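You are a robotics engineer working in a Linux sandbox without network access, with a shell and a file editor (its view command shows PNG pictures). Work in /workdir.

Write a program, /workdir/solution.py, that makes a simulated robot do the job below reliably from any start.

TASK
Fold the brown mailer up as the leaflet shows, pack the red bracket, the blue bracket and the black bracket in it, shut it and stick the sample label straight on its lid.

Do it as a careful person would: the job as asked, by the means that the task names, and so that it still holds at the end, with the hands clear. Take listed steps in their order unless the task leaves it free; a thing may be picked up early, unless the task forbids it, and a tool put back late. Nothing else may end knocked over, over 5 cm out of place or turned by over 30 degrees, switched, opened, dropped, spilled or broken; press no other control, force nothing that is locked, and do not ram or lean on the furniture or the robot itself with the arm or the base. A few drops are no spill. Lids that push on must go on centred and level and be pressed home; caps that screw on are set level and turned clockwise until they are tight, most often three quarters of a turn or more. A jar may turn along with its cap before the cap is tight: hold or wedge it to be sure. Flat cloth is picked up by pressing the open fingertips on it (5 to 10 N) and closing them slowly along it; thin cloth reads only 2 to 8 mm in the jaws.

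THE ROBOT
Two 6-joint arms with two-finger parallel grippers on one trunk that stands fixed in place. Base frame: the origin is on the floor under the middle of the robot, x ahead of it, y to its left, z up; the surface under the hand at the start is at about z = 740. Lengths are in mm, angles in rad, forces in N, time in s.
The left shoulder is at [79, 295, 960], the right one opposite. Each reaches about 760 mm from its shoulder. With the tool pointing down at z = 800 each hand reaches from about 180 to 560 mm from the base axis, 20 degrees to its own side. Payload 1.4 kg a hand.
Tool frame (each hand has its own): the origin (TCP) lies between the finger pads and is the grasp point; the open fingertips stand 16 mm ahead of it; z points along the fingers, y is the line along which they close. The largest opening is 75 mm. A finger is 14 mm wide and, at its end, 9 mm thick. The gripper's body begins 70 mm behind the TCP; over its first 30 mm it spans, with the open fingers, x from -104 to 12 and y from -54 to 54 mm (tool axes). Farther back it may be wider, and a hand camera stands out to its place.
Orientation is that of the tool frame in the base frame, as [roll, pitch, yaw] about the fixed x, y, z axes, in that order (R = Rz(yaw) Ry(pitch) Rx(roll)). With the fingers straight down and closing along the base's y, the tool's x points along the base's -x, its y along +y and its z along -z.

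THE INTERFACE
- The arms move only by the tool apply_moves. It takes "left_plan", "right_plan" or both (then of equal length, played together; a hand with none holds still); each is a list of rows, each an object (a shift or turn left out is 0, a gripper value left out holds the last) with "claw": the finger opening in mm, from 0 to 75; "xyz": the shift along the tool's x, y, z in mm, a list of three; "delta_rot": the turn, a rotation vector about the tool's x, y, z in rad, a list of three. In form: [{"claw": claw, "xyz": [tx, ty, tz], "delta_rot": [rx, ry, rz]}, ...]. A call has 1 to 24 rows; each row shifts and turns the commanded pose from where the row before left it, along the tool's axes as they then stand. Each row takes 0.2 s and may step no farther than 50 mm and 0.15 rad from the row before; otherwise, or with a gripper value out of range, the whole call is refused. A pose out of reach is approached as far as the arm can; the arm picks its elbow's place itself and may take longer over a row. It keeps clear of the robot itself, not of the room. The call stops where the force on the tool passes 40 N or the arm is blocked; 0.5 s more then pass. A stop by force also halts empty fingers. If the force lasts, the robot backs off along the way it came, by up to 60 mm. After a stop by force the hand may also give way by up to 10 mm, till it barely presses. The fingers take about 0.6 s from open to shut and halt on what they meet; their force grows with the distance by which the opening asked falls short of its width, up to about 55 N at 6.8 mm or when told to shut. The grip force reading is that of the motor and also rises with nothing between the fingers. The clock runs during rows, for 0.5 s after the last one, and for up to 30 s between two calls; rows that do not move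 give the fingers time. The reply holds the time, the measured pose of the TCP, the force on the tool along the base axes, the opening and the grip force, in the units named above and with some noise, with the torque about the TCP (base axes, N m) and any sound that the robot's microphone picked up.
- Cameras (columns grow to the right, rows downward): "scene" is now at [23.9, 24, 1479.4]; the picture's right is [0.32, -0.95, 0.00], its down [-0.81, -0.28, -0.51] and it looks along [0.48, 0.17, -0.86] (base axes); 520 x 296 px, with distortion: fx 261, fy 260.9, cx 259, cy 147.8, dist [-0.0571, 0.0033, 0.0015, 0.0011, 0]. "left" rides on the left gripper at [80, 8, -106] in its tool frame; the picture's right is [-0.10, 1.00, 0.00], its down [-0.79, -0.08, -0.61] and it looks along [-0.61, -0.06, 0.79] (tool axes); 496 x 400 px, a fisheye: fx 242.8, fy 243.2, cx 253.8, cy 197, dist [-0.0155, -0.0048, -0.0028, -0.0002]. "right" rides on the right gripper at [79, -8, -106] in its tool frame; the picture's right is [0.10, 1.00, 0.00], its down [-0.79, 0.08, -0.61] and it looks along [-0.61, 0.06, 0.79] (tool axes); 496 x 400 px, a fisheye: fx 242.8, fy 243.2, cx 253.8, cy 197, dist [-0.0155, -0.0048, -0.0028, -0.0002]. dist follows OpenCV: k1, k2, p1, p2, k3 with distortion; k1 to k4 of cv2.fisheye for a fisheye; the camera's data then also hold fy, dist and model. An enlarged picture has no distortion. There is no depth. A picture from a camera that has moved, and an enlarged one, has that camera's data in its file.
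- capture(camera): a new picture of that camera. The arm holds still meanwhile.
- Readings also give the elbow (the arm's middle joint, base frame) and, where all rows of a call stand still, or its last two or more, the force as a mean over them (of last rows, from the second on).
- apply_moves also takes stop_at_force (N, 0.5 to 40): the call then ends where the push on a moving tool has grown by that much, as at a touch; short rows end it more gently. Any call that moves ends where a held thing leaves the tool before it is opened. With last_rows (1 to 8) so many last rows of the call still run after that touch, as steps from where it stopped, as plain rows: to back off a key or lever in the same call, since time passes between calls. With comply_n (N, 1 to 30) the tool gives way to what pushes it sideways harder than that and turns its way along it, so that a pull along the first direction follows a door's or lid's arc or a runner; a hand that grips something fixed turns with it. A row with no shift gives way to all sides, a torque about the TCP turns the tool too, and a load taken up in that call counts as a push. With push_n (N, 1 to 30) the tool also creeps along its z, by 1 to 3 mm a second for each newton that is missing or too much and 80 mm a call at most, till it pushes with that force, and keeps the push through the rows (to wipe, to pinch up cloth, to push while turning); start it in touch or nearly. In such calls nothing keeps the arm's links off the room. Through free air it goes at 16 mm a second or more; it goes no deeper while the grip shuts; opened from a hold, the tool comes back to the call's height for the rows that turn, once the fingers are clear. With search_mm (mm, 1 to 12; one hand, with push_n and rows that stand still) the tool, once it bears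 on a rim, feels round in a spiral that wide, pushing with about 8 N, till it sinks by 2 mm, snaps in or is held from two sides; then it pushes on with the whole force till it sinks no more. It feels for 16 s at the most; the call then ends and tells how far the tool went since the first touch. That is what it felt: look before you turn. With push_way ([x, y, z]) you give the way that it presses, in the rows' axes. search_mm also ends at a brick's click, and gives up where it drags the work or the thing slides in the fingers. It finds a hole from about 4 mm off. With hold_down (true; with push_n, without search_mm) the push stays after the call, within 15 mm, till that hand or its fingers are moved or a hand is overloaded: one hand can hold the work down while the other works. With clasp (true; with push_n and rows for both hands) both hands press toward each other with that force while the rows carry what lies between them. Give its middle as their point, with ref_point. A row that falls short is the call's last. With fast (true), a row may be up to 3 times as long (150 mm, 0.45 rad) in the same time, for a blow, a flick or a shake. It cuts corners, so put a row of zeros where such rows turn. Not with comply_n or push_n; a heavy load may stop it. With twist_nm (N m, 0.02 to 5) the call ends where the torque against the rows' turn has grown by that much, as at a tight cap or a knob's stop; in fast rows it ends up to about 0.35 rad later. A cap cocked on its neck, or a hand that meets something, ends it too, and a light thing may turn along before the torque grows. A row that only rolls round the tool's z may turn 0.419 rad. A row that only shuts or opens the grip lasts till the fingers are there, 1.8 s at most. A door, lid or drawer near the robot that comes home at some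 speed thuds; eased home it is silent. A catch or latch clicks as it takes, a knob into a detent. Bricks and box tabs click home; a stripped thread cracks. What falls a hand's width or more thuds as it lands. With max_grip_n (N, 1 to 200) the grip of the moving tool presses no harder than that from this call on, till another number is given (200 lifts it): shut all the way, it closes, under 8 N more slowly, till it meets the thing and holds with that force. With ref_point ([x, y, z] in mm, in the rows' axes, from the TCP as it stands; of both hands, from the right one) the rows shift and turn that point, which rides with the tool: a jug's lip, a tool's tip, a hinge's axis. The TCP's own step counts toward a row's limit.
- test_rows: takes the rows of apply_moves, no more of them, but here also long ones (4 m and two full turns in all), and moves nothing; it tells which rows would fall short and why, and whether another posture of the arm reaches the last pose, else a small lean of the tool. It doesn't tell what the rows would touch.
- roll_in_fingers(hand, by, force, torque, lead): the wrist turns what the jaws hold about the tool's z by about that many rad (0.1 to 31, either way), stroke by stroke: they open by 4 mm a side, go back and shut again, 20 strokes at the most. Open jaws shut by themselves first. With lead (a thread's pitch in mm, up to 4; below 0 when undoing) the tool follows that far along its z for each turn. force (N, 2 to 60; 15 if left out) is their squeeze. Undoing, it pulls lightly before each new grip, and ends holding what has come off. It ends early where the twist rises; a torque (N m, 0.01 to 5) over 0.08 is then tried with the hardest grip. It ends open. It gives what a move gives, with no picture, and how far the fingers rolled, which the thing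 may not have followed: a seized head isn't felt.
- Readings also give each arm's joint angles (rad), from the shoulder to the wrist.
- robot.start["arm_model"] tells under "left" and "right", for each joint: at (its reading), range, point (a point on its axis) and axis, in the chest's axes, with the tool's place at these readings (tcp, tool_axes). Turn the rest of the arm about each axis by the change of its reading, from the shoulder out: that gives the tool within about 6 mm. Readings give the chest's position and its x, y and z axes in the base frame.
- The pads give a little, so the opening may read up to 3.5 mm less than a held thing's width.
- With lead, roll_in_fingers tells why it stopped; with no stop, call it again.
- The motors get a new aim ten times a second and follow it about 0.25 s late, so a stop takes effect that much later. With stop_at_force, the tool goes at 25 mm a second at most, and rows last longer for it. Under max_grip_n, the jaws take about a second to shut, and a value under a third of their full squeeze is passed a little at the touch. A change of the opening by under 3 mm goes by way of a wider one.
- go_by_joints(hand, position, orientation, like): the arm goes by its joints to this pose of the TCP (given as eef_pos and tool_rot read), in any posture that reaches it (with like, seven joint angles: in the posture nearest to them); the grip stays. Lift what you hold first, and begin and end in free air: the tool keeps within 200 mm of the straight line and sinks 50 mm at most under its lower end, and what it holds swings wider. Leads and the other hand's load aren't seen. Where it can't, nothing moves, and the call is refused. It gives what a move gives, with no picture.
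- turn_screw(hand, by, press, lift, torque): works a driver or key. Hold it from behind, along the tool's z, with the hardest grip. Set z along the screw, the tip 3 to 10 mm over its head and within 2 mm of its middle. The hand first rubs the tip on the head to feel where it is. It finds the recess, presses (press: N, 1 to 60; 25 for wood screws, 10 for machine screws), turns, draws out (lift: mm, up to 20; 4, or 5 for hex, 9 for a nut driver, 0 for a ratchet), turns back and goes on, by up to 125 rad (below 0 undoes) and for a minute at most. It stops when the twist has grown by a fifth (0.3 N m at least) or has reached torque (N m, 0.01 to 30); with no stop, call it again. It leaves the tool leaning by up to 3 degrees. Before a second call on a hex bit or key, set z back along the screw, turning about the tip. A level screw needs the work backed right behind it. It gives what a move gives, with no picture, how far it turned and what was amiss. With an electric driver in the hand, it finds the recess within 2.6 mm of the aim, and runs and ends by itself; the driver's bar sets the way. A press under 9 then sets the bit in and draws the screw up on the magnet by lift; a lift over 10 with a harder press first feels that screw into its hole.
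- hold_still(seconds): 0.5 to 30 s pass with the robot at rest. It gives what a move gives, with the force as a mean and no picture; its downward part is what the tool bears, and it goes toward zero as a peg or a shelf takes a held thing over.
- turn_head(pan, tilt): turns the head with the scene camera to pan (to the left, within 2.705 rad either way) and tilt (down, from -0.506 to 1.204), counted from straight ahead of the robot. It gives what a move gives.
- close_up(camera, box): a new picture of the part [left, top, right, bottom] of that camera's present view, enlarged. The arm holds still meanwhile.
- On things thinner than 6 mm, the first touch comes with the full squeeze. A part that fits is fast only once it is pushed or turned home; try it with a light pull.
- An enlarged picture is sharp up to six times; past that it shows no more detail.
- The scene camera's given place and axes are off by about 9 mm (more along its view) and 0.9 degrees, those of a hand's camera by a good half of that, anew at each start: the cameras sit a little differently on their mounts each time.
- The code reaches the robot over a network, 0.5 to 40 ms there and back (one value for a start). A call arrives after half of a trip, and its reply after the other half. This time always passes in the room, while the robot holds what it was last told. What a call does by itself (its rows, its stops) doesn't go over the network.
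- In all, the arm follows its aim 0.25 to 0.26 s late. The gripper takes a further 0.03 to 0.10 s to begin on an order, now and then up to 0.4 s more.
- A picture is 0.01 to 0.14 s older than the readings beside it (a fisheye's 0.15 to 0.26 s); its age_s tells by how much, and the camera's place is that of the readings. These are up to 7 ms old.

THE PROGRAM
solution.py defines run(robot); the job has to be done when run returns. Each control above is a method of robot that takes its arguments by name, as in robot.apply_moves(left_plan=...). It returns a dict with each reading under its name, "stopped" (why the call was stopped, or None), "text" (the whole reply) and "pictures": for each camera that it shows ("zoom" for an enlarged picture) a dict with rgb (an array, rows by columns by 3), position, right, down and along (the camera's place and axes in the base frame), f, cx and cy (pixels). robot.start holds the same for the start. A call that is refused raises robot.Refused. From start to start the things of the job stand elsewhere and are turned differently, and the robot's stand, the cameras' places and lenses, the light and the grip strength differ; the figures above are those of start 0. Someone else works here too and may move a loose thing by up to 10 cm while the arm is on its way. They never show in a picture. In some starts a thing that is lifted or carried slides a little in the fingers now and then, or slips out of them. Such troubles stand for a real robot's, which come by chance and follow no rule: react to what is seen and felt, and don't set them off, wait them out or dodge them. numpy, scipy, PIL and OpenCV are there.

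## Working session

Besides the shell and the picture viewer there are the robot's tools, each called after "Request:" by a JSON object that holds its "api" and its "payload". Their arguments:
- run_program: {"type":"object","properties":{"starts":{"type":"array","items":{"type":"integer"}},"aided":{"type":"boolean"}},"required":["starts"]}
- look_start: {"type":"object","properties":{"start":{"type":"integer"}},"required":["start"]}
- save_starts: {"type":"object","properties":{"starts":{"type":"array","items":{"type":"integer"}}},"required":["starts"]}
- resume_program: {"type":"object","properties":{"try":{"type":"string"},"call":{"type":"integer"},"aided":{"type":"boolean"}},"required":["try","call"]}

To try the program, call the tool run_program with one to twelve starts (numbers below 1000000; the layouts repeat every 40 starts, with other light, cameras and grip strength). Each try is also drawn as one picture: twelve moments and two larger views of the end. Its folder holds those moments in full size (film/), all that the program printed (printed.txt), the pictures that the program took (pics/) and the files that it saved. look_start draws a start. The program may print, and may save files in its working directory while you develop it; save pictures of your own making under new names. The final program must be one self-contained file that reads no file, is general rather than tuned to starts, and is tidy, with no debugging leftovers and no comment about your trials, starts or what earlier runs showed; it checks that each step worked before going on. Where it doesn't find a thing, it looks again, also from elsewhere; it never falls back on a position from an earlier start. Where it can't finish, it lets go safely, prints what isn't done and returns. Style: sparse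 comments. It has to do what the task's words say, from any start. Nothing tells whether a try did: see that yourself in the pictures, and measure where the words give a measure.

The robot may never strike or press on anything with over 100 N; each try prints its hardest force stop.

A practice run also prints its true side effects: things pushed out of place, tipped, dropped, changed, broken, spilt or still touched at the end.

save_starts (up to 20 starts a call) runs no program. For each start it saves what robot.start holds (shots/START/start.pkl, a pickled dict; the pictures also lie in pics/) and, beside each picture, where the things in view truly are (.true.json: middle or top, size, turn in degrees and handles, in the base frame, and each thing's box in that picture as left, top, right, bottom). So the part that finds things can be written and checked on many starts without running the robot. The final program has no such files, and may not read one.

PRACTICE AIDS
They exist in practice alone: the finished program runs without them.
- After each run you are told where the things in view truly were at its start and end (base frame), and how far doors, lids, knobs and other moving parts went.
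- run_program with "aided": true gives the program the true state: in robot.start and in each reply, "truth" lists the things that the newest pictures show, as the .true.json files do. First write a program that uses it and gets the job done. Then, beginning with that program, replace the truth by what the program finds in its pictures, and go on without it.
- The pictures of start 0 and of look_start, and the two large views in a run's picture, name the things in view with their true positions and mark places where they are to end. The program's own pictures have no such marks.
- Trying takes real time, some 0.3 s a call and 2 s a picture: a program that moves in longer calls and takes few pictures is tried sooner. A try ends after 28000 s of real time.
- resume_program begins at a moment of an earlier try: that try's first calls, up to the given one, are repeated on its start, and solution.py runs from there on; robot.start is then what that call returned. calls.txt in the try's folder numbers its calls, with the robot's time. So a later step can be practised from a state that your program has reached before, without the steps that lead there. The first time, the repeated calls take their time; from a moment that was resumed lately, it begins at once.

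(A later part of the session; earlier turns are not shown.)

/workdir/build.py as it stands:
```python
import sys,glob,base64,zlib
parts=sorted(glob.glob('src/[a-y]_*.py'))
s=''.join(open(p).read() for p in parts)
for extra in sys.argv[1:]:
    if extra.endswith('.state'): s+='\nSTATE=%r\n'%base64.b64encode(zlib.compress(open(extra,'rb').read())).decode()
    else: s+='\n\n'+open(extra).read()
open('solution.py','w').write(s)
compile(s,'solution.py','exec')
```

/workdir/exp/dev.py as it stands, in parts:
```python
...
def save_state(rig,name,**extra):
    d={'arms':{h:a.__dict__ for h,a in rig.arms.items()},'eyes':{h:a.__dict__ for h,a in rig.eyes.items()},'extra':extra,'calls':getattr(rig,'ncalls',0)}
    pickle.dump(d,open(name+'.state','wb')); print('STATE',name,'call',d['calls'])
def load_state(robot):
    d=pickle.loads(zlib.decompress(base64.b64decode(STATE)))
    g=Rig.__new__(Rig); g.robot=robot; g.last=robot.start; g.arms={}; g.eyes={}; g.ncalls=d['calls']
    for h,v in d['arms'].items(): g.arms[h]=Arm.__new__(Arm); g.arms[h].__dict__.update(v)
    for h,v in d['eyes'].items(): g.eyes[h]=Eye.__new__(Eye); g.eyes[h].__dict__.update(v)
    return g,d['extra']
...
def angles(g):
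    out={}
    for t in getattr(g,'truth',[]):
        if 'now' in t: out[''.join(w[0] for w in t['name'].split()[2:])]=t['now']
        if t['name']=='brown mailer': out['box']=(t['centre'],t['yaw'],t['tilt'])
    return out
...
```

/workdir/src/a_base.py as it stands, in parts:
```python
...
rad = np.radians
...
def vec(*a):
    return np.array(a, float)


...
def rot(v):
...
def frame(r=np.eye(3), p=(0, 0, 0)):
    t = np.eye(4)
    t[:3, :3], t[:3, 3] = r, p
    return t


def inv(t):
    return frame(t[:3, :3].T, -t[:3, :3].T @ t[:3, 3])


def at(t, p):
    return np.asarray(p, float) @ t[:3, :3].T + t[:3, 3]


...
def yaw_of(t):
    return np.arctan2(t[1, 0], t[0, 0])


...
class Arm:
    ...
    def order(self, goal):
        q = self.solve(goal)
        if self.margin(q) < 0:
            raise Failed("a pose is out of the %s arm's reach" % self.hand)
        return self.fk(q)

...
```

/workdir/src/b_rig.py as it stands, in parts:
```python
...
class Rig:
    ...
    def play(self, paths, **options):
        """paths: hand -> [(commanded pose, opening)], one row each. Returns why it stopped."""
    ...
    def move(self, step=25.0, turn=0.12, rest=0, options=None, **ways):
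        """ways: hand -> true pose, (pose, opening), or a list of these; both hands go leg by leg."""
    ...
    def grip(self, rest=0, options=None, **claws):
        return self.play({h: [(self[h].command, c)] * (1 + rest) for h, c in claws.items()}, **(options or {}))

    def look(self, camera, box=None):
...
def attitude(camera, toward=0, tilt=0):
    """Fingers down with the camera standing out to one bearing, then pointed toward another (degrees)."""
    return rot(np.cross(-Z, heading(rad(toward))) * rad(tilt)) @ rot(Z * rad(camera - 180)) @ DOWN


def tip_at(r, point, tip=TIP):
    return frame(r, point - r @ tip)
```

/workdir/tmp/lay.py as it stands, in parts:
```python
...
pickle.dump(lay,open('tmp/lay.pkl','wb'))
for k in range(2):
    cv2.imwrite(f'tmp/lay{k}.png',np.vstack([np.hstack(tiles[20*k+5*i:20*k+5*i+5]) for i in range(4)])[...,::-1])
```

View /workdir/tmp/lay0.png

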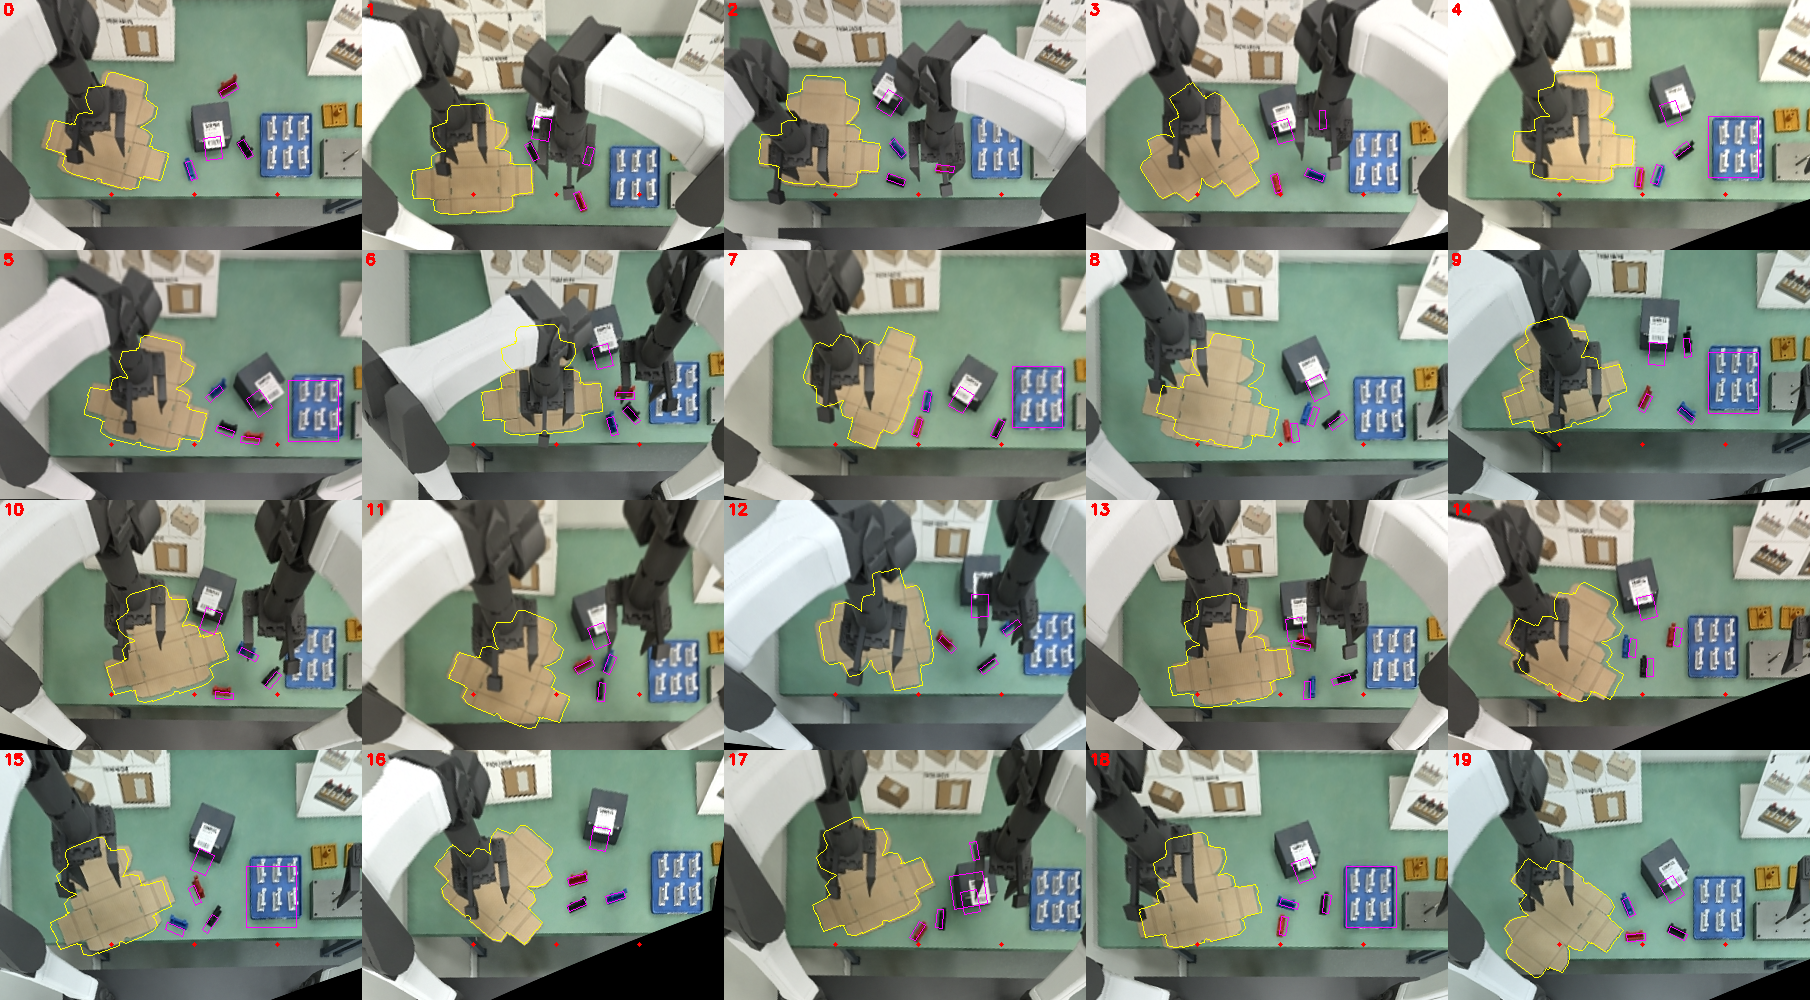

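View /workdir/tmp/lay1.png

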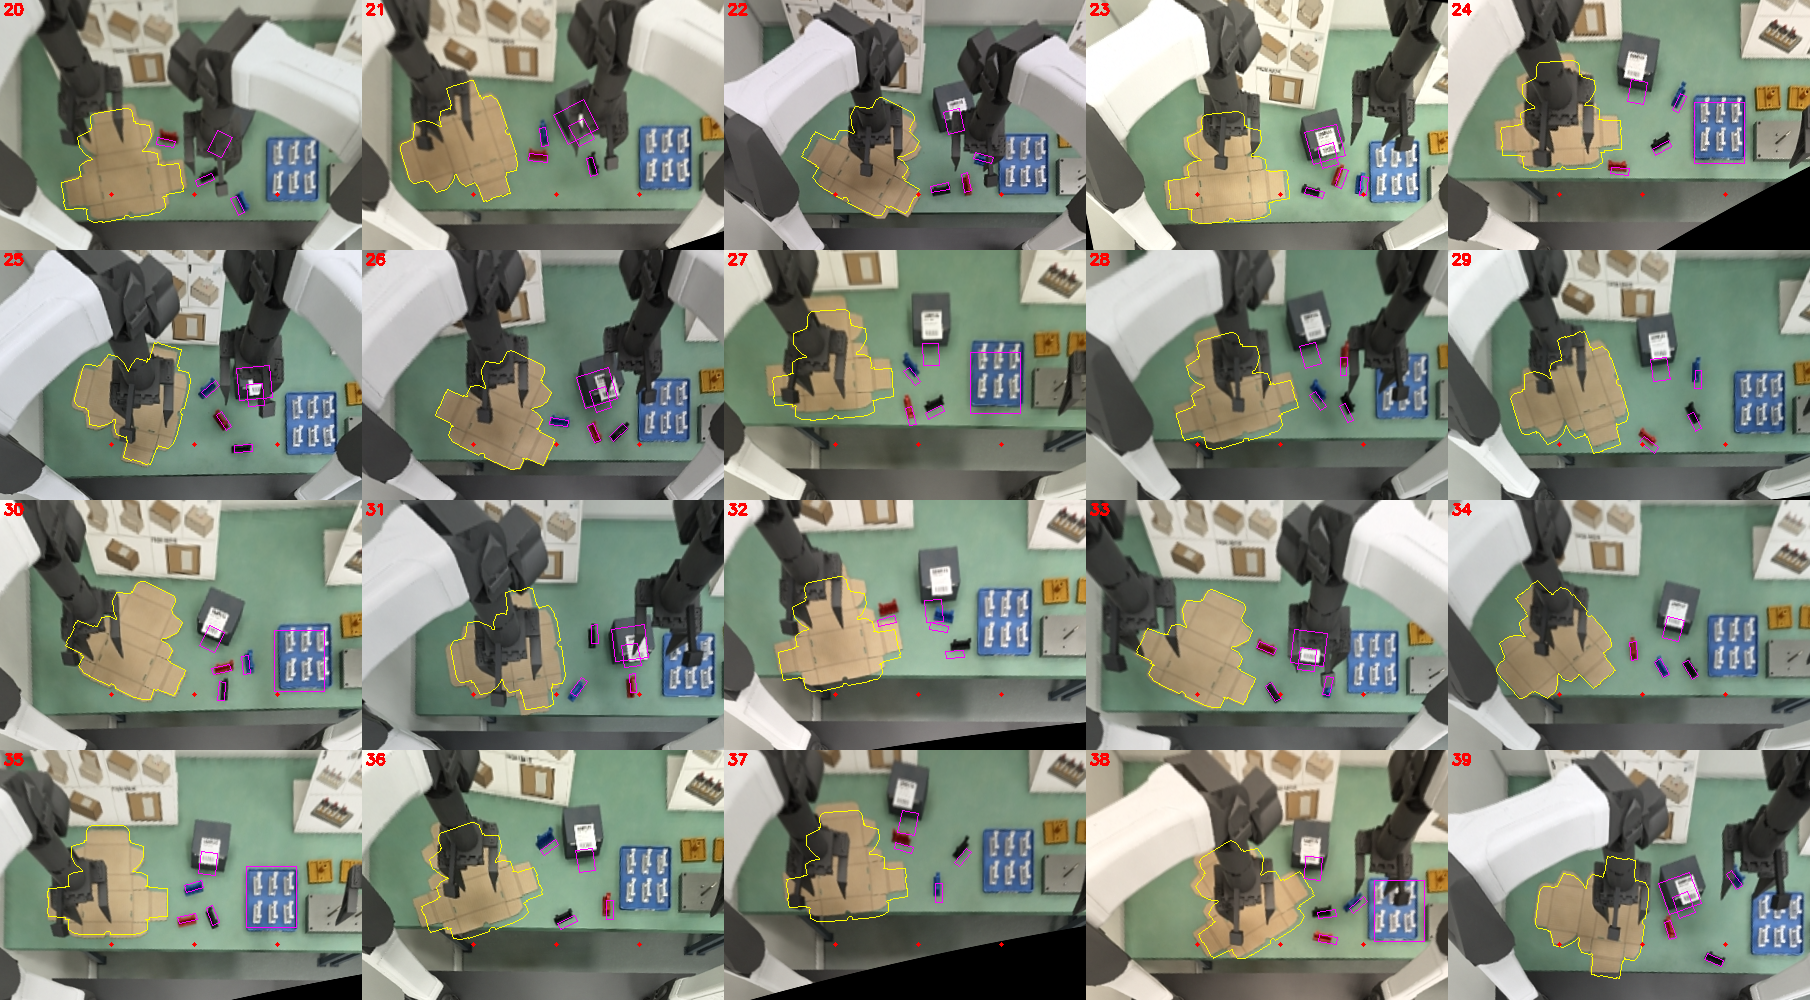

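```bash
cd /workdir && python3 - <<'E'
import pickle
lay=pickle.load(open('tmp/lay.pkl','rb'))
print([(n,lay[n]['brown mailer']['centre'][2]) for n in lay if lay[n]['brown mailer']['centre'][2]!=741])
E
cat > exp/e7.py <<'E'
def run(robot):
    g,e=load_state(robot); B=e['box']; yb=np.degrees(yaw_of(B))
    H=B@frame(rot(Z*np.pi),(-90.2,-80,0))   # x outward from hinge
    R0=attitude(yb-90); L=51.8
    sgn=-np.sign((H[:3,:3].T@R0[:,1])[0])   # tool y sign toward A
    def P(psi,press,w,D):
        R=rot(H[:3,1]*-rad(psi))@R0
        return tip_at(R,at(H,(-D,0,3-press)),vec(1,sgn*(w/2+9),16))
    def st(tag):
        A=g['left']; T=inv(H)@A.pose
        print(tag,'A',at(T,(1,sgn*A.width/2,16)),'B',at(T,(1,-sgn*A.width/2,16)),A.width,g.last['left_grip_force'],H[:3,:3].T@A.force,end='')
        g.look('left'); a=angles(g); print('  ',a.get('lfe'),a.get('fw'),a.get('box')); return a.get('lfe')
    phi0=0
    for stage in range(3):
        D=20
        edge=lambda p: vec(D+L*np.cos(p)+1.5*np.sin(p),L*np.sin(p)-1.5*np.cos(p)-1.5)
        e0=edge(rad(phi0)); w0=e0[0]-9; s=e0[1] if stage else 0
        g.move(left=[(P(-2,-80,w0+8,D+4),w0+8),P(-2,-10,w0+8,D+4)]); g.move(step=4,left=P(-2,22,w0+8,D+4),rest=1); st('down')
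        g.grip(left=w0-2.5,rest=3); st('shut')
        way=[]
        for p in np.arange(phi0+2,120,2):
            e1=edge(rad(p)); w=np.sqrt(e1@e1-s*s); psi=np.degrees(np.arctan2(e1[1],e1[0])-np.arctan2(s,w))
            if psi>35: break
            way.append((P(psi,22,w-9,D),w-9-2.5))
        n=len(way)//2
        g.move(left=way[:n],rest=1); st(p)
        g.move(left=way[n:],rest=1); st(p)
        g.grip(left=75,rest=2); 
        g.move(left=P(10,-60,74,D)); phi0=st('free')
        save_state(g,'a%d'%stage,box=B)
E
python3 build.py exp/dev.py runs/008_start6/cal.state exp/e7.py
```

```text
[]
```

Request:
{"api": "resume_program", "payload": {"try": "008_start6", "call": 60, "aided": true}}

```text
start 6: the program ran to its end; ended at 109 s after 36 calls; force stops 0; side effects: none; picture: runs/025_start6/film.png
truly, at the start (base frame, mm): brown mailer middle [451.0, 53.0, 741.0], turned -86.0 degrees; red bracket middle [473.0, -246.0, 758.0], turned -1.0 degrees; brown mailer inside top [455.0, 53.0, 743.0], turned -86.0 degrees; blue bracket middle [364.0, -201.0, 758.0], turned 106.0 degrees; black bracket middle [401.0, -269.0, 758.0], turned -48.0 degrees; sample label middle [614.0, -165.0, 815.0], turned -74.0 degrees; brown mailer front wall middle [367.0, 46.0, 741.0], turned to 0.0 degrees (shut 90.0, open 0.0); brown mailer right front ear middle [376.0, -68.0, 741.0], turned to -0.0 degrees (shut 90.0, open 0.0); brown mailer right inner wall middle [466.0, -134.0, 741.0], turned to 0.0 degrees (shut 90.0, open 0.0); brown mailer left front ear middle [359.0, 161.0, 741.0], turned to -0.0 degrees (shut 90.0, open 0.0); pallet bracket middle [420.0, -373.0, 762.0], turned -93.0 degrees; brown mailer right wall top middle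 [463.0, -102.0, 741.0], turned to 0.0 degrees (shut 90.0, open 0.0); brown mailer right outer wall middle [461.0, -70.0, 741.0], turned to -0.0 degrees (shut 90.0, open 0.0); pallet bracket middle [420.0, -427.0, 762.0], turned -90.0 degrees; brown mailer left outer wall middle [442.0, 175.0, 741.0], turned to -0.0 degrees (shut 90.0, open 0.0); pallet bracket middle [520.0, -373.0, 762.0], turned -88.0 degrees
truly, at the end (base frame, mm): brown mailer middle [451.0, 52.0, 742.0], turned -86.0 degrees; red bracket middle [473.0, -246.0, 758.0], turned -1.0 degrees; brown mailer inside top [455.0, 52.0, 743.0], turned -86.0 degrees; blue bracket middle [364.0, -201.0, 758.0], turned 106.0 degrees; black bracket middle [401.0, -269.0, 758.0], turned -48.0 degrees; sample label middle [614.0, -165.0, 815.0], turned -74.0 degrees; brown mailer left front ear middle [360.0, 161.0, 743.0], turned to 3.2 degrees (shut 90.0, open 0.0); brown mailer left outer wall middle [443.0, 174.0, 742.0], turned to 0.0 degrees (shut 90.0, open 0.0); brown mailer left wall top middle [441.0, 207.0, 742.0], turned to -0.0 degrees (shut 90.0, open 0.0); brown mailer left inner wall middle [439.0, 238.0, 742.0], turned to -0.0 degrees (shut 90.0, open 0.0); brown mailer front wall middle [366.0, 47.0, 742.0], turned to 0.0 degrees (shut 90.0, open 0.0); brown mailer left back ear middle [528.0, 172.0, 742.0], turned to 0.1 degrees (shut 90.0, open 0.0); brown mailer back wall middle [537.0, 58.0, 742.0], turned to -0.0 degrees (shut 90.0, open 0.0); brown mailer right front ear middle [375.0, -68.0, 742.0], turned to 0.1 degrees (shut 90.0, open 0.0); brown mailer right outer wall middle [459.0, -70.0, 742.0], turned to 0.1 degrees (shut 90.0, open 0.0); brown mailer left lid wing middle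 [615.0, 166.0, 742.0], turned to 0.0 degrees (shut 90.0, open 0.0)
truly, parts that move: brown mailer front wall turns from 90 (shut) to 0 (open) degrees: 0 at the start, 0 to 0.2 on the way, 0 at the end; brown mailer right front ear turns from 90 (shut) to 0 (open) degrees: -0 at the start, -0 to 0.1 on the way, 0.1 at the end; brown mailer right inner wall turns from 90 (shut) to 0 (open) degrees: 0 at the start, 0 to 0 on the way, 0 at the end; brown mailer left front ear turns from 90 (shut) to 0 (open) degrees: -0 at the start, -0 to 3.2 on the way, 3.2 at the end; brown mailer right wall top turns from 90 (shut) to 0 (open) degrees: 0 at the start, 0 to 0 on the way, 0 at the end; brown mailer right outer wall turns from 90 (shut) to 0 (open) degrees: -0 at the start, -0 to 0.1 on the way, 0.1 at the end; brown mailer left outer wall turns from 90 (shut) to 0 (open) degrees: -0 at the start, -0 to 0.2 on the way, 0 at the end; brown mailer left inner wall turns from 90 (shut) to 0 (open) degrees: 0 at the start, 0 to 0 on the way, -0 at the end
down A [-16.04  -0.8    1.9 ] B [54.62 -0.94 -0.51] 70.7 0.0 [ 4.2   5.09 14.  ]   0.0 0.0 ([451.0, 53.0, 741.0], -86.0, 0)
shut A [-12.17  -1.37   2.34] B [48.98 -1.44 -0.08] 61.2 4.1 [ 1.56  1.99 13.1 ]   0.3 0.0 ([453.0, 51.0, 742.0], -85.0, 0)
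52 A [-11.77  -2.08   3.74] B [45.44 -2.38 18.17] 59.0 0.1 [1.63 1.58 9.8 ]   0.0 0.0 ([453.0, 51.0, 742.0], -85.0, 0)
52 A [-9.5  -1.08  7.28] B [34.95 -1.94 38.1 ] 54.1 0.1 [1.79 1.07 8.  ]   0.0 0.0 ([452.0, 52.0, 742.0], -86.0, 0)
free A [-11.99   0.47  62.57] B [61.7   0.52 76.03] 74.9 0.1 [-3.82 -5.32 -1.2 ]   0.0 0.0 ([452.0, 52.0, 742.0], -86.0, 0)
STATE a0 call 72
down A [-15.64  -1.18   2.2 ] B [55.42 -1.25 -0.21] 71.1 0.0 [ 0.99  3.74 14.4 ]   0.0 0.0 ([452.0, 52.0, 742.0], -86.0, 0)
shut A [-11.6   -1.33   2.2 ] B [49.65 -1.4  -0.16] 61.3 5.8 [ 0.76  3.35 12.3 ]   0.1 0.2 ([452.0, 50.0, 742.0], -86.0, 0)
48.0 A [-10.58  -0.61   3.74] B [45.66 -0.9  19.1 ] 58.3 0.0 [1.92 1.56 8.8 ]   2.5 0.1 ([452.0, 51.0, 742.0], -86.0, 0)
48.0 A [-9.93 -0.46  6.74] B [36.15 -1.13 38.02] 55.7 0.2 [0.31 0.08 7.  ]   2.5 0.0 ([452.0, 52.0, 742.0], -86.0, 0)
free A [-11.46   0.59  63.74] B [61.75  0.47 77.55] 74.5 0.2 [-3.24 -5.57 -0.8 ]   2.5 0.0 ([452.0, 52.0, 742.0], -86.0, 0)
STATE a1 call 84
down A [-15.68  -1.69   2.26] B [54.88 -1.62 -0.11] 70.6 0.0 [ 2.51  3.92 12.6 ]   2.5 0.0 ([452.0, 52.0, 742.0], -86.0, 0)
shut A [-11.85  -1.54   2.29] B [49.7  -1.61 -0.03] 61.6 6.3 [ 2.29  3.74 11.3 ]   2.3 0.1 ([452.0, 51.0, 742.0], -86.0, 0)
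50.5 A [-10.94  -2.07   3.69] B [45.34 -2.27 19.28] 58.4 0.0 [ 4.16  3.29 10.  ]   3.2 0.0 ([452.0, 51.0, 742.0], -86.0, 0)
50.5 A [-8.56 -1.57  7.27] B [35.91 -2.2  38.26] 54.2 0.0 [0.84 0.54 6.6 ]   3.2 0.0 ([452.0, 53.0, 741.0], -87.0, 0)
free A [-11.29   1.42  64.29] B [62.49  1.5  77.75] 75.0 0.0 [-3.44 -4.35 -2.8 ]   3.2 0.0 ([451.0, 52.0, 742.0], -86.0, 0)
STATE a2 call 96
```

```bash
cd /workdir && cat > exp/e7.py <<'E'
def run(robot):
    g,e=load_state(robot); B=e['box']; yb=np.degrees(yaw_of(B))
    H=B@frame(rot(Z*np.pi),(-90.2,-80,0))   # x outward from hinge
    R0=attitude(yb-90); L=51.8
    sgn=-np.sign((H[:3,:3].T@R0[:,1])[0])   # tool y sign toward A
    def P(psi,press,w,D):
        R=rot(H[:3,1]*-rad(psi))@R0
        return tip_at(R,at(H,(-D,0,3-press)),vec(1,sgn*(w/2+9),16))
    def st(tag):
        A=g['left']; T=inv(H)@A.pose
        print(tag,'A',at(T,(1,sgn*A.width/2,16)),'B',at(T,(1,-sgn*A.width/2,16)),A.width,g.last['left_grip_force'],H[:3,:3].T@A.force,end='')
        g.look('left'); a=angles(g); print('  ',a.get('lfe'),a.get('fw'),a.get('box')); return a.get('lfe')
    def go(way):
        return g.play({'left':[(g['left'].order(p),c) for p,c in way]})
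    phi0=0
    for stage in range(3):
        D=21
        edge=lambda p: vec(D+L*np.cos(p)+1.5*np.sin(p),L*np.sin(p)-1.5*np.cos(p)-1.5)
        e0=edge(rad(phi0)); w0=e0[0]-9; s=e0[1] if stage else 0
        g.move(left=[(P(-2,-80,w0+8,D+4),w0+8),P(-2,-10,w0+8,D+4)]); g.move(step=4,left=P(-2,22,w0+8,D+4),rest=1); st('down')
        g.grip(left=w0+1); claw=w0-2.6; g.grip(left=claw,rest=1); st('shut')
        way=[]
        for p in np.arange(phi0+2,120,2):
            e1=edge(rad(p)); w=np.sqrt(e1@e1-s*s); psi=np.degrees(np.arctan2(e1[1],e1[0])-np.arctan2(s,w))
            if psi>35: break
            if w-9-claw<1.2:
                go(way+way[-1:]); way=[]; st('%d %.0f %.1f'%(p,psi,claw))
                claw-=3.1; D-=max(0,w-9-claw-2.6)
            way.append((P(psi,22+psi/4,w-9,D),claw))
        go(way+way[-1:]); st(p)
        g.grip(left=75,rest=2); 
        g.move(left=P(10,-60,74,D)); phi0=st('free')
        save_state(g,'a%d'%stage,box=B)
E
python3 build.py exp/dev.py runs/008_start6/cal.state exp/e7.py
```

```text
(no output)
```

Request:
{"api": "resume_program", "payload": {"try": "008_start6", "call": 60, "aided": true}}

```text
start 6: the program ran to its end; ended at 114 s after 51 calls; force stops 0; side effects: none; picture: runs/026_start6/film.png
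truly, at the start (base frame, mm): brown mailer middle [451.0, 53.0, 741.0], turned -86.0 degrees; red bracket middle [473.0, -246.0, 758.0], turned -1.0 degrees; brown mailer inside top [455.0, 53.0, 743.0], turned -86.0 degrees; blue bracket middle [364.0, -201.0, 758.0], turned 106.0 degrees; black bracket middle [401.0, -269.0, 758.0], turned -48.0 degrees; sample label middle [614.0, -165.0, 815.0], turned -74.0 degrees; brown mailer front wall middle [367.0, 46.0, 741.0], turned to 0.0 degrees (shut 90.0, open 0.0); brown mailer right front ear middle [376.0, -68.0, 741.0], turned to -0.0 degrees (shut 90.0, open 0.0); brown mailer right inner wall middle [466.0, -134.0, 741.0], turned to 0.0 degrees (shut 90.0, open 0.0); brown mailer left front ear middle [359.0, 161.0, 741.0], turned to -0.0 degrees (shut 90.0, open 0.0); pallet bracket middle [420.0, -373.0, 762.0], turned -93.0 degrees; brown mailer right wall top middle [463.0, -102.0, 741.0], turned to 0.0 degrees (shut 90.0, open 0.0); brown mailer right outer wall middle [461.0, -70.0, 741.0], turned to -0.0 degrees (shut 90.0, open 0.0); pallet bracket middle [420.0, -427.0, 762.0], turned -90.0 degrees; brown mailer left outer wall middle [442.0, 175.0, 741.0], turned to -0.0 degrees (shut 90.0, open 0.0); pallet bracket middle [520.0, -373.0, 762.0], turned -88.0 degrees
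truly, at the end (base frame, mm): brown mailer middle [452.0, 52.0, 742.0], turned -86.0 degrees; red bracket middle [473.0, -246.0, 758.0], turned -1.0 degrees; brown mailer inside top [456.0, 53.0, 743.0], turned -86.0 degrees; blue bracket middle [364.0, -201.0, 758.0], turned 106.0 degrees; black bracket middle [401.0, -269.0, 758.0], turned -48.0 degrees; sample label middle [614.0, -165.0, 815.0], turned -74.0 degrees; brown mailer left front ear middle [361.0, 162.0, 743.0], turned to 4.4 degrees (shut 90.0, open 0.0); brown mailer left outer wall middle [444.0, 175.0, 742.0], turned to 0.1 degrees (shut 90.0, open 0.0); brown mailer left wall top middle [442.0, 207.0, 742.0], turned to 0.0 degrees (shut 90.0, open 0.0); brown mailer left inner wall middle [440.0, 239.0, 742.0], turned to -0.0 degrees (shut 90.0, open 0.0); brown mailer front wall middle [367.0, 47.0, 742.0], turned to 0.0 degrees (shut 90.0, open 0.0); brown mailer left back ear middle [529.0, 172.0, 742.0], turned to 0.0 degrees (shut 90.0, open 0.0); brown mailer back wall middle [538.0, 58.0, 742.0], turned to -0.0 degrees (shut 90.0, open 0.0); brown mailer right front ear middle [376.0, -68.0, 742.0], turned to 0.1 degrees (shut 90.0, open 0.0); brown mailer left lid wing middle [616.0, 166.0, 742.0], turned to 0.0 degrees (shut 90.0, open 0.0); brown mailer right outer wall middle [460.0, -70.0, 742.0], turned to 0.1 degrees (shut 90.0, open 0.0)
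truly, parts that move: brown mailer front wall turns from 90 (shut) to 0 (open) degrees: 0 at the start, 0 to 0.1 on the way, 0 at the end; brown mailer right front ear turns from 90 (shut) to 0 (open) degrees: -0 at the start, -0 to 0.1 on the way, 0.1 at the end; brown mailer right inner wall turns from 90 (shut) to 0 (open) degrees: 0 at the start, 0 to 0 on the way, 0 at the end; brown mailer left front ear turns from 90 (shut) to 0 (open) degrees: -0 at the start, -0 to 4.4 on the way, 4.4 at the end; brown mailer right wall top turns from 90 (shut) to 0 (open) degrees: 0 at the start, 0 to 0 on the way, 0 at the end; brown mailer right outer wall turns from 90 (shut) to 0 (open) degrees: -0 at the start, -0 to 0.1 on the way, 0.1 at the end; brown mailer left outer wall turns from 90 (shut) to 0 (open) degrees: -0 at the start, -0 to 0.2 on the way, 0.1 at the end; brown mailer left inner wall turns from 90 (shut) to 0 (open) degrees: 0 at the start, 0 to 0 on the way, -0 at the end
1.8 [ 2.09  2.45 12.9 ]   0.1 0.0 ([452.0, 52.0, 742.0], -86.0, 0)
24 15 61.2 A [-11.87  -1.71   3.44] B [47.84 -2.07 16.89] 61.2 0.0 [ 3.11  1.27 10.7 ]   0.0 0.0 ([452.0, 52.0, 742.0], -86.0, 0)
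36 24 58.1 A [-11.06  -1.64   3.78] B [42.47 -2.09 25.57] 57.8 0.1 [ 1.87  3.47 13.  ]   0.0 0.0 ([452.0, 52.0, 742.0], -86.0, 0)
46 32 55.0 A [-10.13  -2.     5.11] B [37.2  -2.69 32.92] 54.9 0.1 [ 1.06  0.72 10.8 ]   0.0 0.0 ([452.0, 52.0, 742.0], -86.0, 0)
50 A [-8.58 -1.99  6.23] B [33.61 -3.   35.75] 51.5 0.0 [ 0.28  1.08 10.2 ]   0.0 0.0 ([452.0, 53.0, 742.0], -86.0, 0)
free A [-8.59 -0.29 63.79] B [64.78 -0.36 77.26] 74.6 0.0 [-1.98 -3.56  0.6 ]   0.0 0.0 ([452.0, 53.0, 742.0], -86.0, 0)
STATE a0 call 77
down A [-15.9   -0.43   1.96] B [55.76 -0.71 -0.42] 71.7 0.0 [ 2.32  2.73 13.7 ]   0.0 0.0 ([452.0, 53.0, 742.0], -86.0, 0)
shut A [-11.61  -1.4    2.43] B [50.65 -1.65 -0.  ] 62.3 4.5 [ 1.83  1.66 13.2 ]   0.0 0.0 ([452.0, 52.0, 742.0], -86.0, 0)
24 17 61.2 A [-11.85  -1.67   3.4 ] B [47.09 -2.11 19.12] 61.0 0.0 [ 2.51  1.31 11.2 ]   3.4 0.0 ([452.0, 52.0, 742.0], -86.0, 0)
36 27 58.1 A [-10.78  -1.57   4.9 ] B [41.52 -2.03 28.8 ] 57.5 0.0 [ 1.73  1.57 10.7 ]   3.4 0.0 ([452.0, 52.0, 742.0], -86.0, 0)
46 35 55.0 A [-9.71 -1.96  5.63] B [35.39 -2.65 35.51] 54.1 0.0 [0.31 1.38 9.6 ]   3.4 0.0 ([452.0, 53.0, 742.0], -86.0, 0)
48.0 A [-7.88 -1.64  6.53] B [34.62 -2.44 36.48] 52.0 0.1 [0.53 0.36 9.7 ]   3.4 0.0 ([452.0, 54.0, 742.0], -86.0, 0)
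free A [-8.17  0.22 62.97] B [65.52  0.59 76.37] 74.9 0.0 [-2.96 -4.59 -0.8 ]   3.4 0.0 ([452.0, 53.0, 742.0], -86.0, 0)
STATE a1 call 94
down A [-16.68  -0.42   2.48] B [55.48 -0.42  0.05] 72.2 0.1 [ 0.65  3.26 12.5 ]   3.4 0.0 ([452.0, 53.0, 742.0], -86.0, 0)
shut A [-11.51  -0.25   2.18] B [50.44 -0.49 -0.28] 62.0 0.9 [ 2.62  2.81 12.7 ]   3.6 0.0 ([453.0, 51.0, 742.0], -86.0, 0)
23 14 61.2 A [-11.34  -0.32   2.83] B [48.2  -0.57 15.65] 60.9 0.0 [ 2.45  1.82 11.6 ]   4.4 0.0 ([453.0, 51.0, 742.0], -86.0, 0)
35 24 58.1 A [-11.39  -0.64   4.22] B [42.23 -1.24 25.53] 57.7 0.0 [ 3.58  3.54 11.7 ]   4.4 0.0 ([453.0, 51.0, 742.0], -86.0, 0)
45 32 55.0 A [-10.22  -0.94   5.07] B [36.83 -1.67 32.36] 54.4 0.0 [ 0.31  0.18 10.9 ]   4.4 0.0 ([452.0, 52.0, 742.0], -86.0, 0)
49.4 A [-8.29 -1.2   5.88] B [34.4  -1.8  34.69] 51.5 0.0 [ 0.97  0.83 10.3 ]   4.4 0.0 ([452.0, 52.0, 742.0], -86.0, 0)
free A [-6.07  0.42 63.24] B [67.22  0.51 76.63] 74.5 0.2 [-4.21 -6.5  -1.5 ]   4.4 0.0 ([452.0, 52.0, 742.0], -86.0, 0)
STATE a2 call 111
```

```bash
cd /workdir && python3 - <<'E'
s=open('/workdir/exp/e7.py').read()
s=s.replace("D=21","D=17")
s=s.replace("""        g.move(left=[(P(-2,-80,w0+8,D+4),w0+8),P(-2,-10,w0+8,D+4)]); g.move(step=4,left=P(-2,22,w0+8,D+4),rest=1); st('down')
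        g.grip(left=w0+1); claw=w0-2.6; g.grip(left=claw,rest=1); st('shut')
""","""        g.move(left=[(P(-2,-80,w0+11,D+8),w0+11),P(-2,-10,w0+11,D+8)]); g.move(step=4,left=P(-2,25,w0+11,D+8),rest=1)
        g.grip(left=w0+1); st('down'); claw=w0-2.6; g.grip(left=claw,rest=1); st('shut')
""").replace("22+psi/4","25+psi/4").replace("range(3)","range(2)")
s=s.replace("claw-=3.1; D-=max(0,w-9-claw-2.6)","claw-=3.1; D-=max(0,w-9-claw-2.6); g.grip(left=claw); st('step')")
s=s.replace("'B',at(T,(1,-sgn*A.width/2,16)),A.width,g.last['left_grip_force'],H[:3,:3].T@A.force","'B',at(T,(1,-sgn*A.width/2,16))[::2],A.width,g.last['left_grip_force'],A.force[2]").replace("at(T,(1,sgn*A.width/2,16))","at(T,(1,sgn*A.width/2,16))[::2]").replace("a.get('fw'),a.get('box')","a['box'][0][:2] if 'box' in a else ''")
open('/workdir/exp/e7.py','w').write(s)
E
python3 build.py exp/dev.py runs/008_start6/cal.state exp/e7.py
```

```text
(no output)
```

Request:
{"api": "resume_program", "payload": {"try": "008_start6", "call": 60, "aided": true}}

```text
start 6: the program ran to its end; ended at 102 s after 42 calls; force stops 0; side effects: none; picture: runs/027_start6/film.png
truly, at the start (base frame, mm): brown mailer middle [451.0, 53.0, 741.0], turned -86.0 degrees; red bracket middle [473.0, -246.0, 758.0], turned -1.0 degrees; brown mailer inside top [455.0, 53.0, 743.0], turned -86.0 degrees; blue bracket middle [364.0, -201.0, 758.0], turned 106.0 degrees; black bracket middle [401.0, -269.0, 758.0], turned -48.0 degrees; sample label middle [614.0, -165.0, 815.0], turned -74.0 degrees; brown mailer front wall middle [367.0, 46.0, 741.0], turned to 0.0 degrees (shut 90.0, open 0.0); brown mailer right front ear middle [376.0, -68.0, 741.0], turned to -0.0 degrees (shut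 90.0, open 0.0); brown mailer right inner wall middle [466.0, -134.0, 741.0], turned to 0.0 degrees (shut 90.0, open 0.0); brown mailer left front ear middle [359.0, 161.0, 741.0], turned to -0.0 degrees (shut 90.0, open 0.0); pallet bracket middle [420.0, -373.0, 762.0], turned -93.0 degrees; brown mailer right wall top middle [463.0, -102.0, 741.0], turned to 0.0 degrees (shut 90.0, open 0.0); brown mailer right outer wall middle [461.0, -70.0, 741.0], turned to -0.0 degrees (shut 90.0, open 0.0); pallet bracket middle [420.0, -427.0, 762.0], turned -90.0 degrees; brown mailer left outer wall middle [442.0, 175.0, 741.0], turned to -0.0 degrees (shut 90.0, open 0.0); pallet bracket middle [520.0, -373.0, 762.0], turned -88.0 degrees
truly, at the end (base frame, mm): brown mailer middle [453.0, 49.0, 742.0], turned -85.0 degrees; red bracket middle [473.0, -246.0, 758.0], turned -1.0 degrees; brown mailer inside top [457.0, 50.0, 743.0], turned -85.0 degrees; blue bracket middle [364.0, -201.0, 758.0], turned 106.0 degrees; black bracket middle [401.0, -269.0, 758.0], turned -48.0 degrees; sample label middle [614.0, -165.0, 815.0], turned -74.0 degrees; brown mailer left front ear middle [360.0, 156.0, 747.0], turned to 11.6 degrees (shut 90.0, open 0.0); brown mailer left outer wall middle [443.0, 171.0, 742.0], turned to 0.1 degrees (shut 90.0, open 0.0); brown mailer left wall top middle [440.0, 204.0, 742.0], turned to -0.0 degrees (shut 90.0, open 0.0); brown mailer left inner wall middle [437.0, 235.0, 742.0], turned to -0.0 degrees (shut 90.0, open 0.0); brown mailer front wall middle [368.0, 42.0, 742.0], turned to 0.0 degrees (shut 90.0, open 0.0); brown mailer left back ear middle [527.0, 171.0, 742.0], turned to 0.0 degrees (shut 90.0, open 0.0); brown mailer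 back wall middle [538.0, 56.0, 742.0], turned to -0.0 degrees (shut 90.0, open 0.0); brown mailer right front ear middle [379.0, -72.0, 742.0], turned to 0.1 degrees (shut 90.0, open 0.0); brown mailer left lid wing middle [614.0, 166.0, 742.0], turned to 0.0 degrees (shut 90.0, open 0.0); brown mailer right outer wall middle [463.0, -73.0, 742.0], turned to 0.0 degrees (shut 90.0, open 0.0)
truly, parts that move: brown mailer front wall turns from 90 (shut) to 0 (open) degrees: 0 at the start, 0 to 0 on the way, 0 at the end; brown mailer right front ear turns from 90 (shut) to 0 (open) degrees: -0 at the start, -0 to 0.1 on the way, 0.1 at the end; brown mailer right inner wall turns from 90 (shut) to 0 (open) degrees: 0 at the start, 0 to 0 on the way, 0 at the end; brown mailer left front ear turns from 90 (shut) to 0 (open) degrees: -0 at the start, -0 to 32.8 on the way, 11.6 at the end; brown mailer right wall top turns from 90 (shut) to 0 (open) degrees: 0 at the start, 0 to 0 on the way, 0 at the end; brown mailer right outer wall turns from 90 (shut) to 0 (open) degrees: -0 at the start, -0 to 0.4 on the way, 0 at the end; brown mailer left outer wall turns from 90 (shut) to 0 (open) degrees: -0 at the start, -0 to 0.4 on the way, 0.1 at the end; brown mailer left inner wall turns from 90 (shut) to 0 (open) degrees: 0 at the start, 0 to 0 on the way, -0 at the end
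down A [-12.27   1.8 ] B [49.78 -0.51] 62.1 8.5 14.1   0.1 [452.0, 51.0]
shut A [-9.6   2.39] B [48.65  0.04] 58.3 5.9 14.6   0.4 [453.0, 50.0]
26 17 57.2 A [-9.45  2.89] B [46.32 17.27] 57.6 0.9 13.8   20.0 [453.0, 50.0]
step A [-8.45  3.7 ] B [45.3  18.29] 55.7 7.3 11.9   21.0 [453.0, 50.0]
38 27 54.1 A [-8.04  4.37] B [41.49 27.6 ] 54.7 3.3 13.1   32.8 [453.0, 50.0]
step A [-5.72  4.47] B [39.73 25.79] 50.2 0.0 13.2   10.5 [453.0, 47.0]
48 A [-5.97  5.63] B [35.38 34.08] 50.2 0.1 11.6   10.5 [453.0, 47.0]
free A [-3.98 62.57] B [69.99 76.15] 75.2 0.2 -1.7   10.5 [453.0, 47.0]
STATE a0 call 79
down A [-12.29   2.13] B [47.77 -0.3 ] 60.1 0.8 12.6   10.5 [453.0, 49.0]
shut A [-11.19   2.08] B [46.67 -0.25] 57.9 4.6 13.5   10.3 [453.0, 49.0]
28 14 56.6 A [-11.55   2.76] B [44.85 13.39] 57.4 0.4 13.7   25.7 [453.0, 49.0]
step A [-9.16  3.09] B [43.01 12.99] 53.1 0.1 11.3   23.0 [453.0, 48.0]
40 23 53.5 A [-8.95  3.76] B [40.71 22.28] 53.0 0.0 12.7   32.2 [453.0, 48.0]
step A [-7.86  3.77] B [38.54 21.27] 49.6 0.1 12.7   11.6 [453.0, 48.0]
52 34 50.4 A [-8.28  5.4 ] B [33.77 31.5 ] 49.5 0.2 12.3   11.6 [453.0, 48.0]
step A [-5.69  5.26] B [33.76 29.87] 46.5 0.1 11.9   11.6 [453.0, 49.0]
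54.5 A [-5.52  5.42] B [33.38 30.87] 46.5 0.0 11.4   11.6 [453.0, 49.0]
free A [-3.34 63.52] B [69.88 76.74] 74.4 0.0 -0.8   11.6 [453.0, 49.0]
STATE a1 call 102
```

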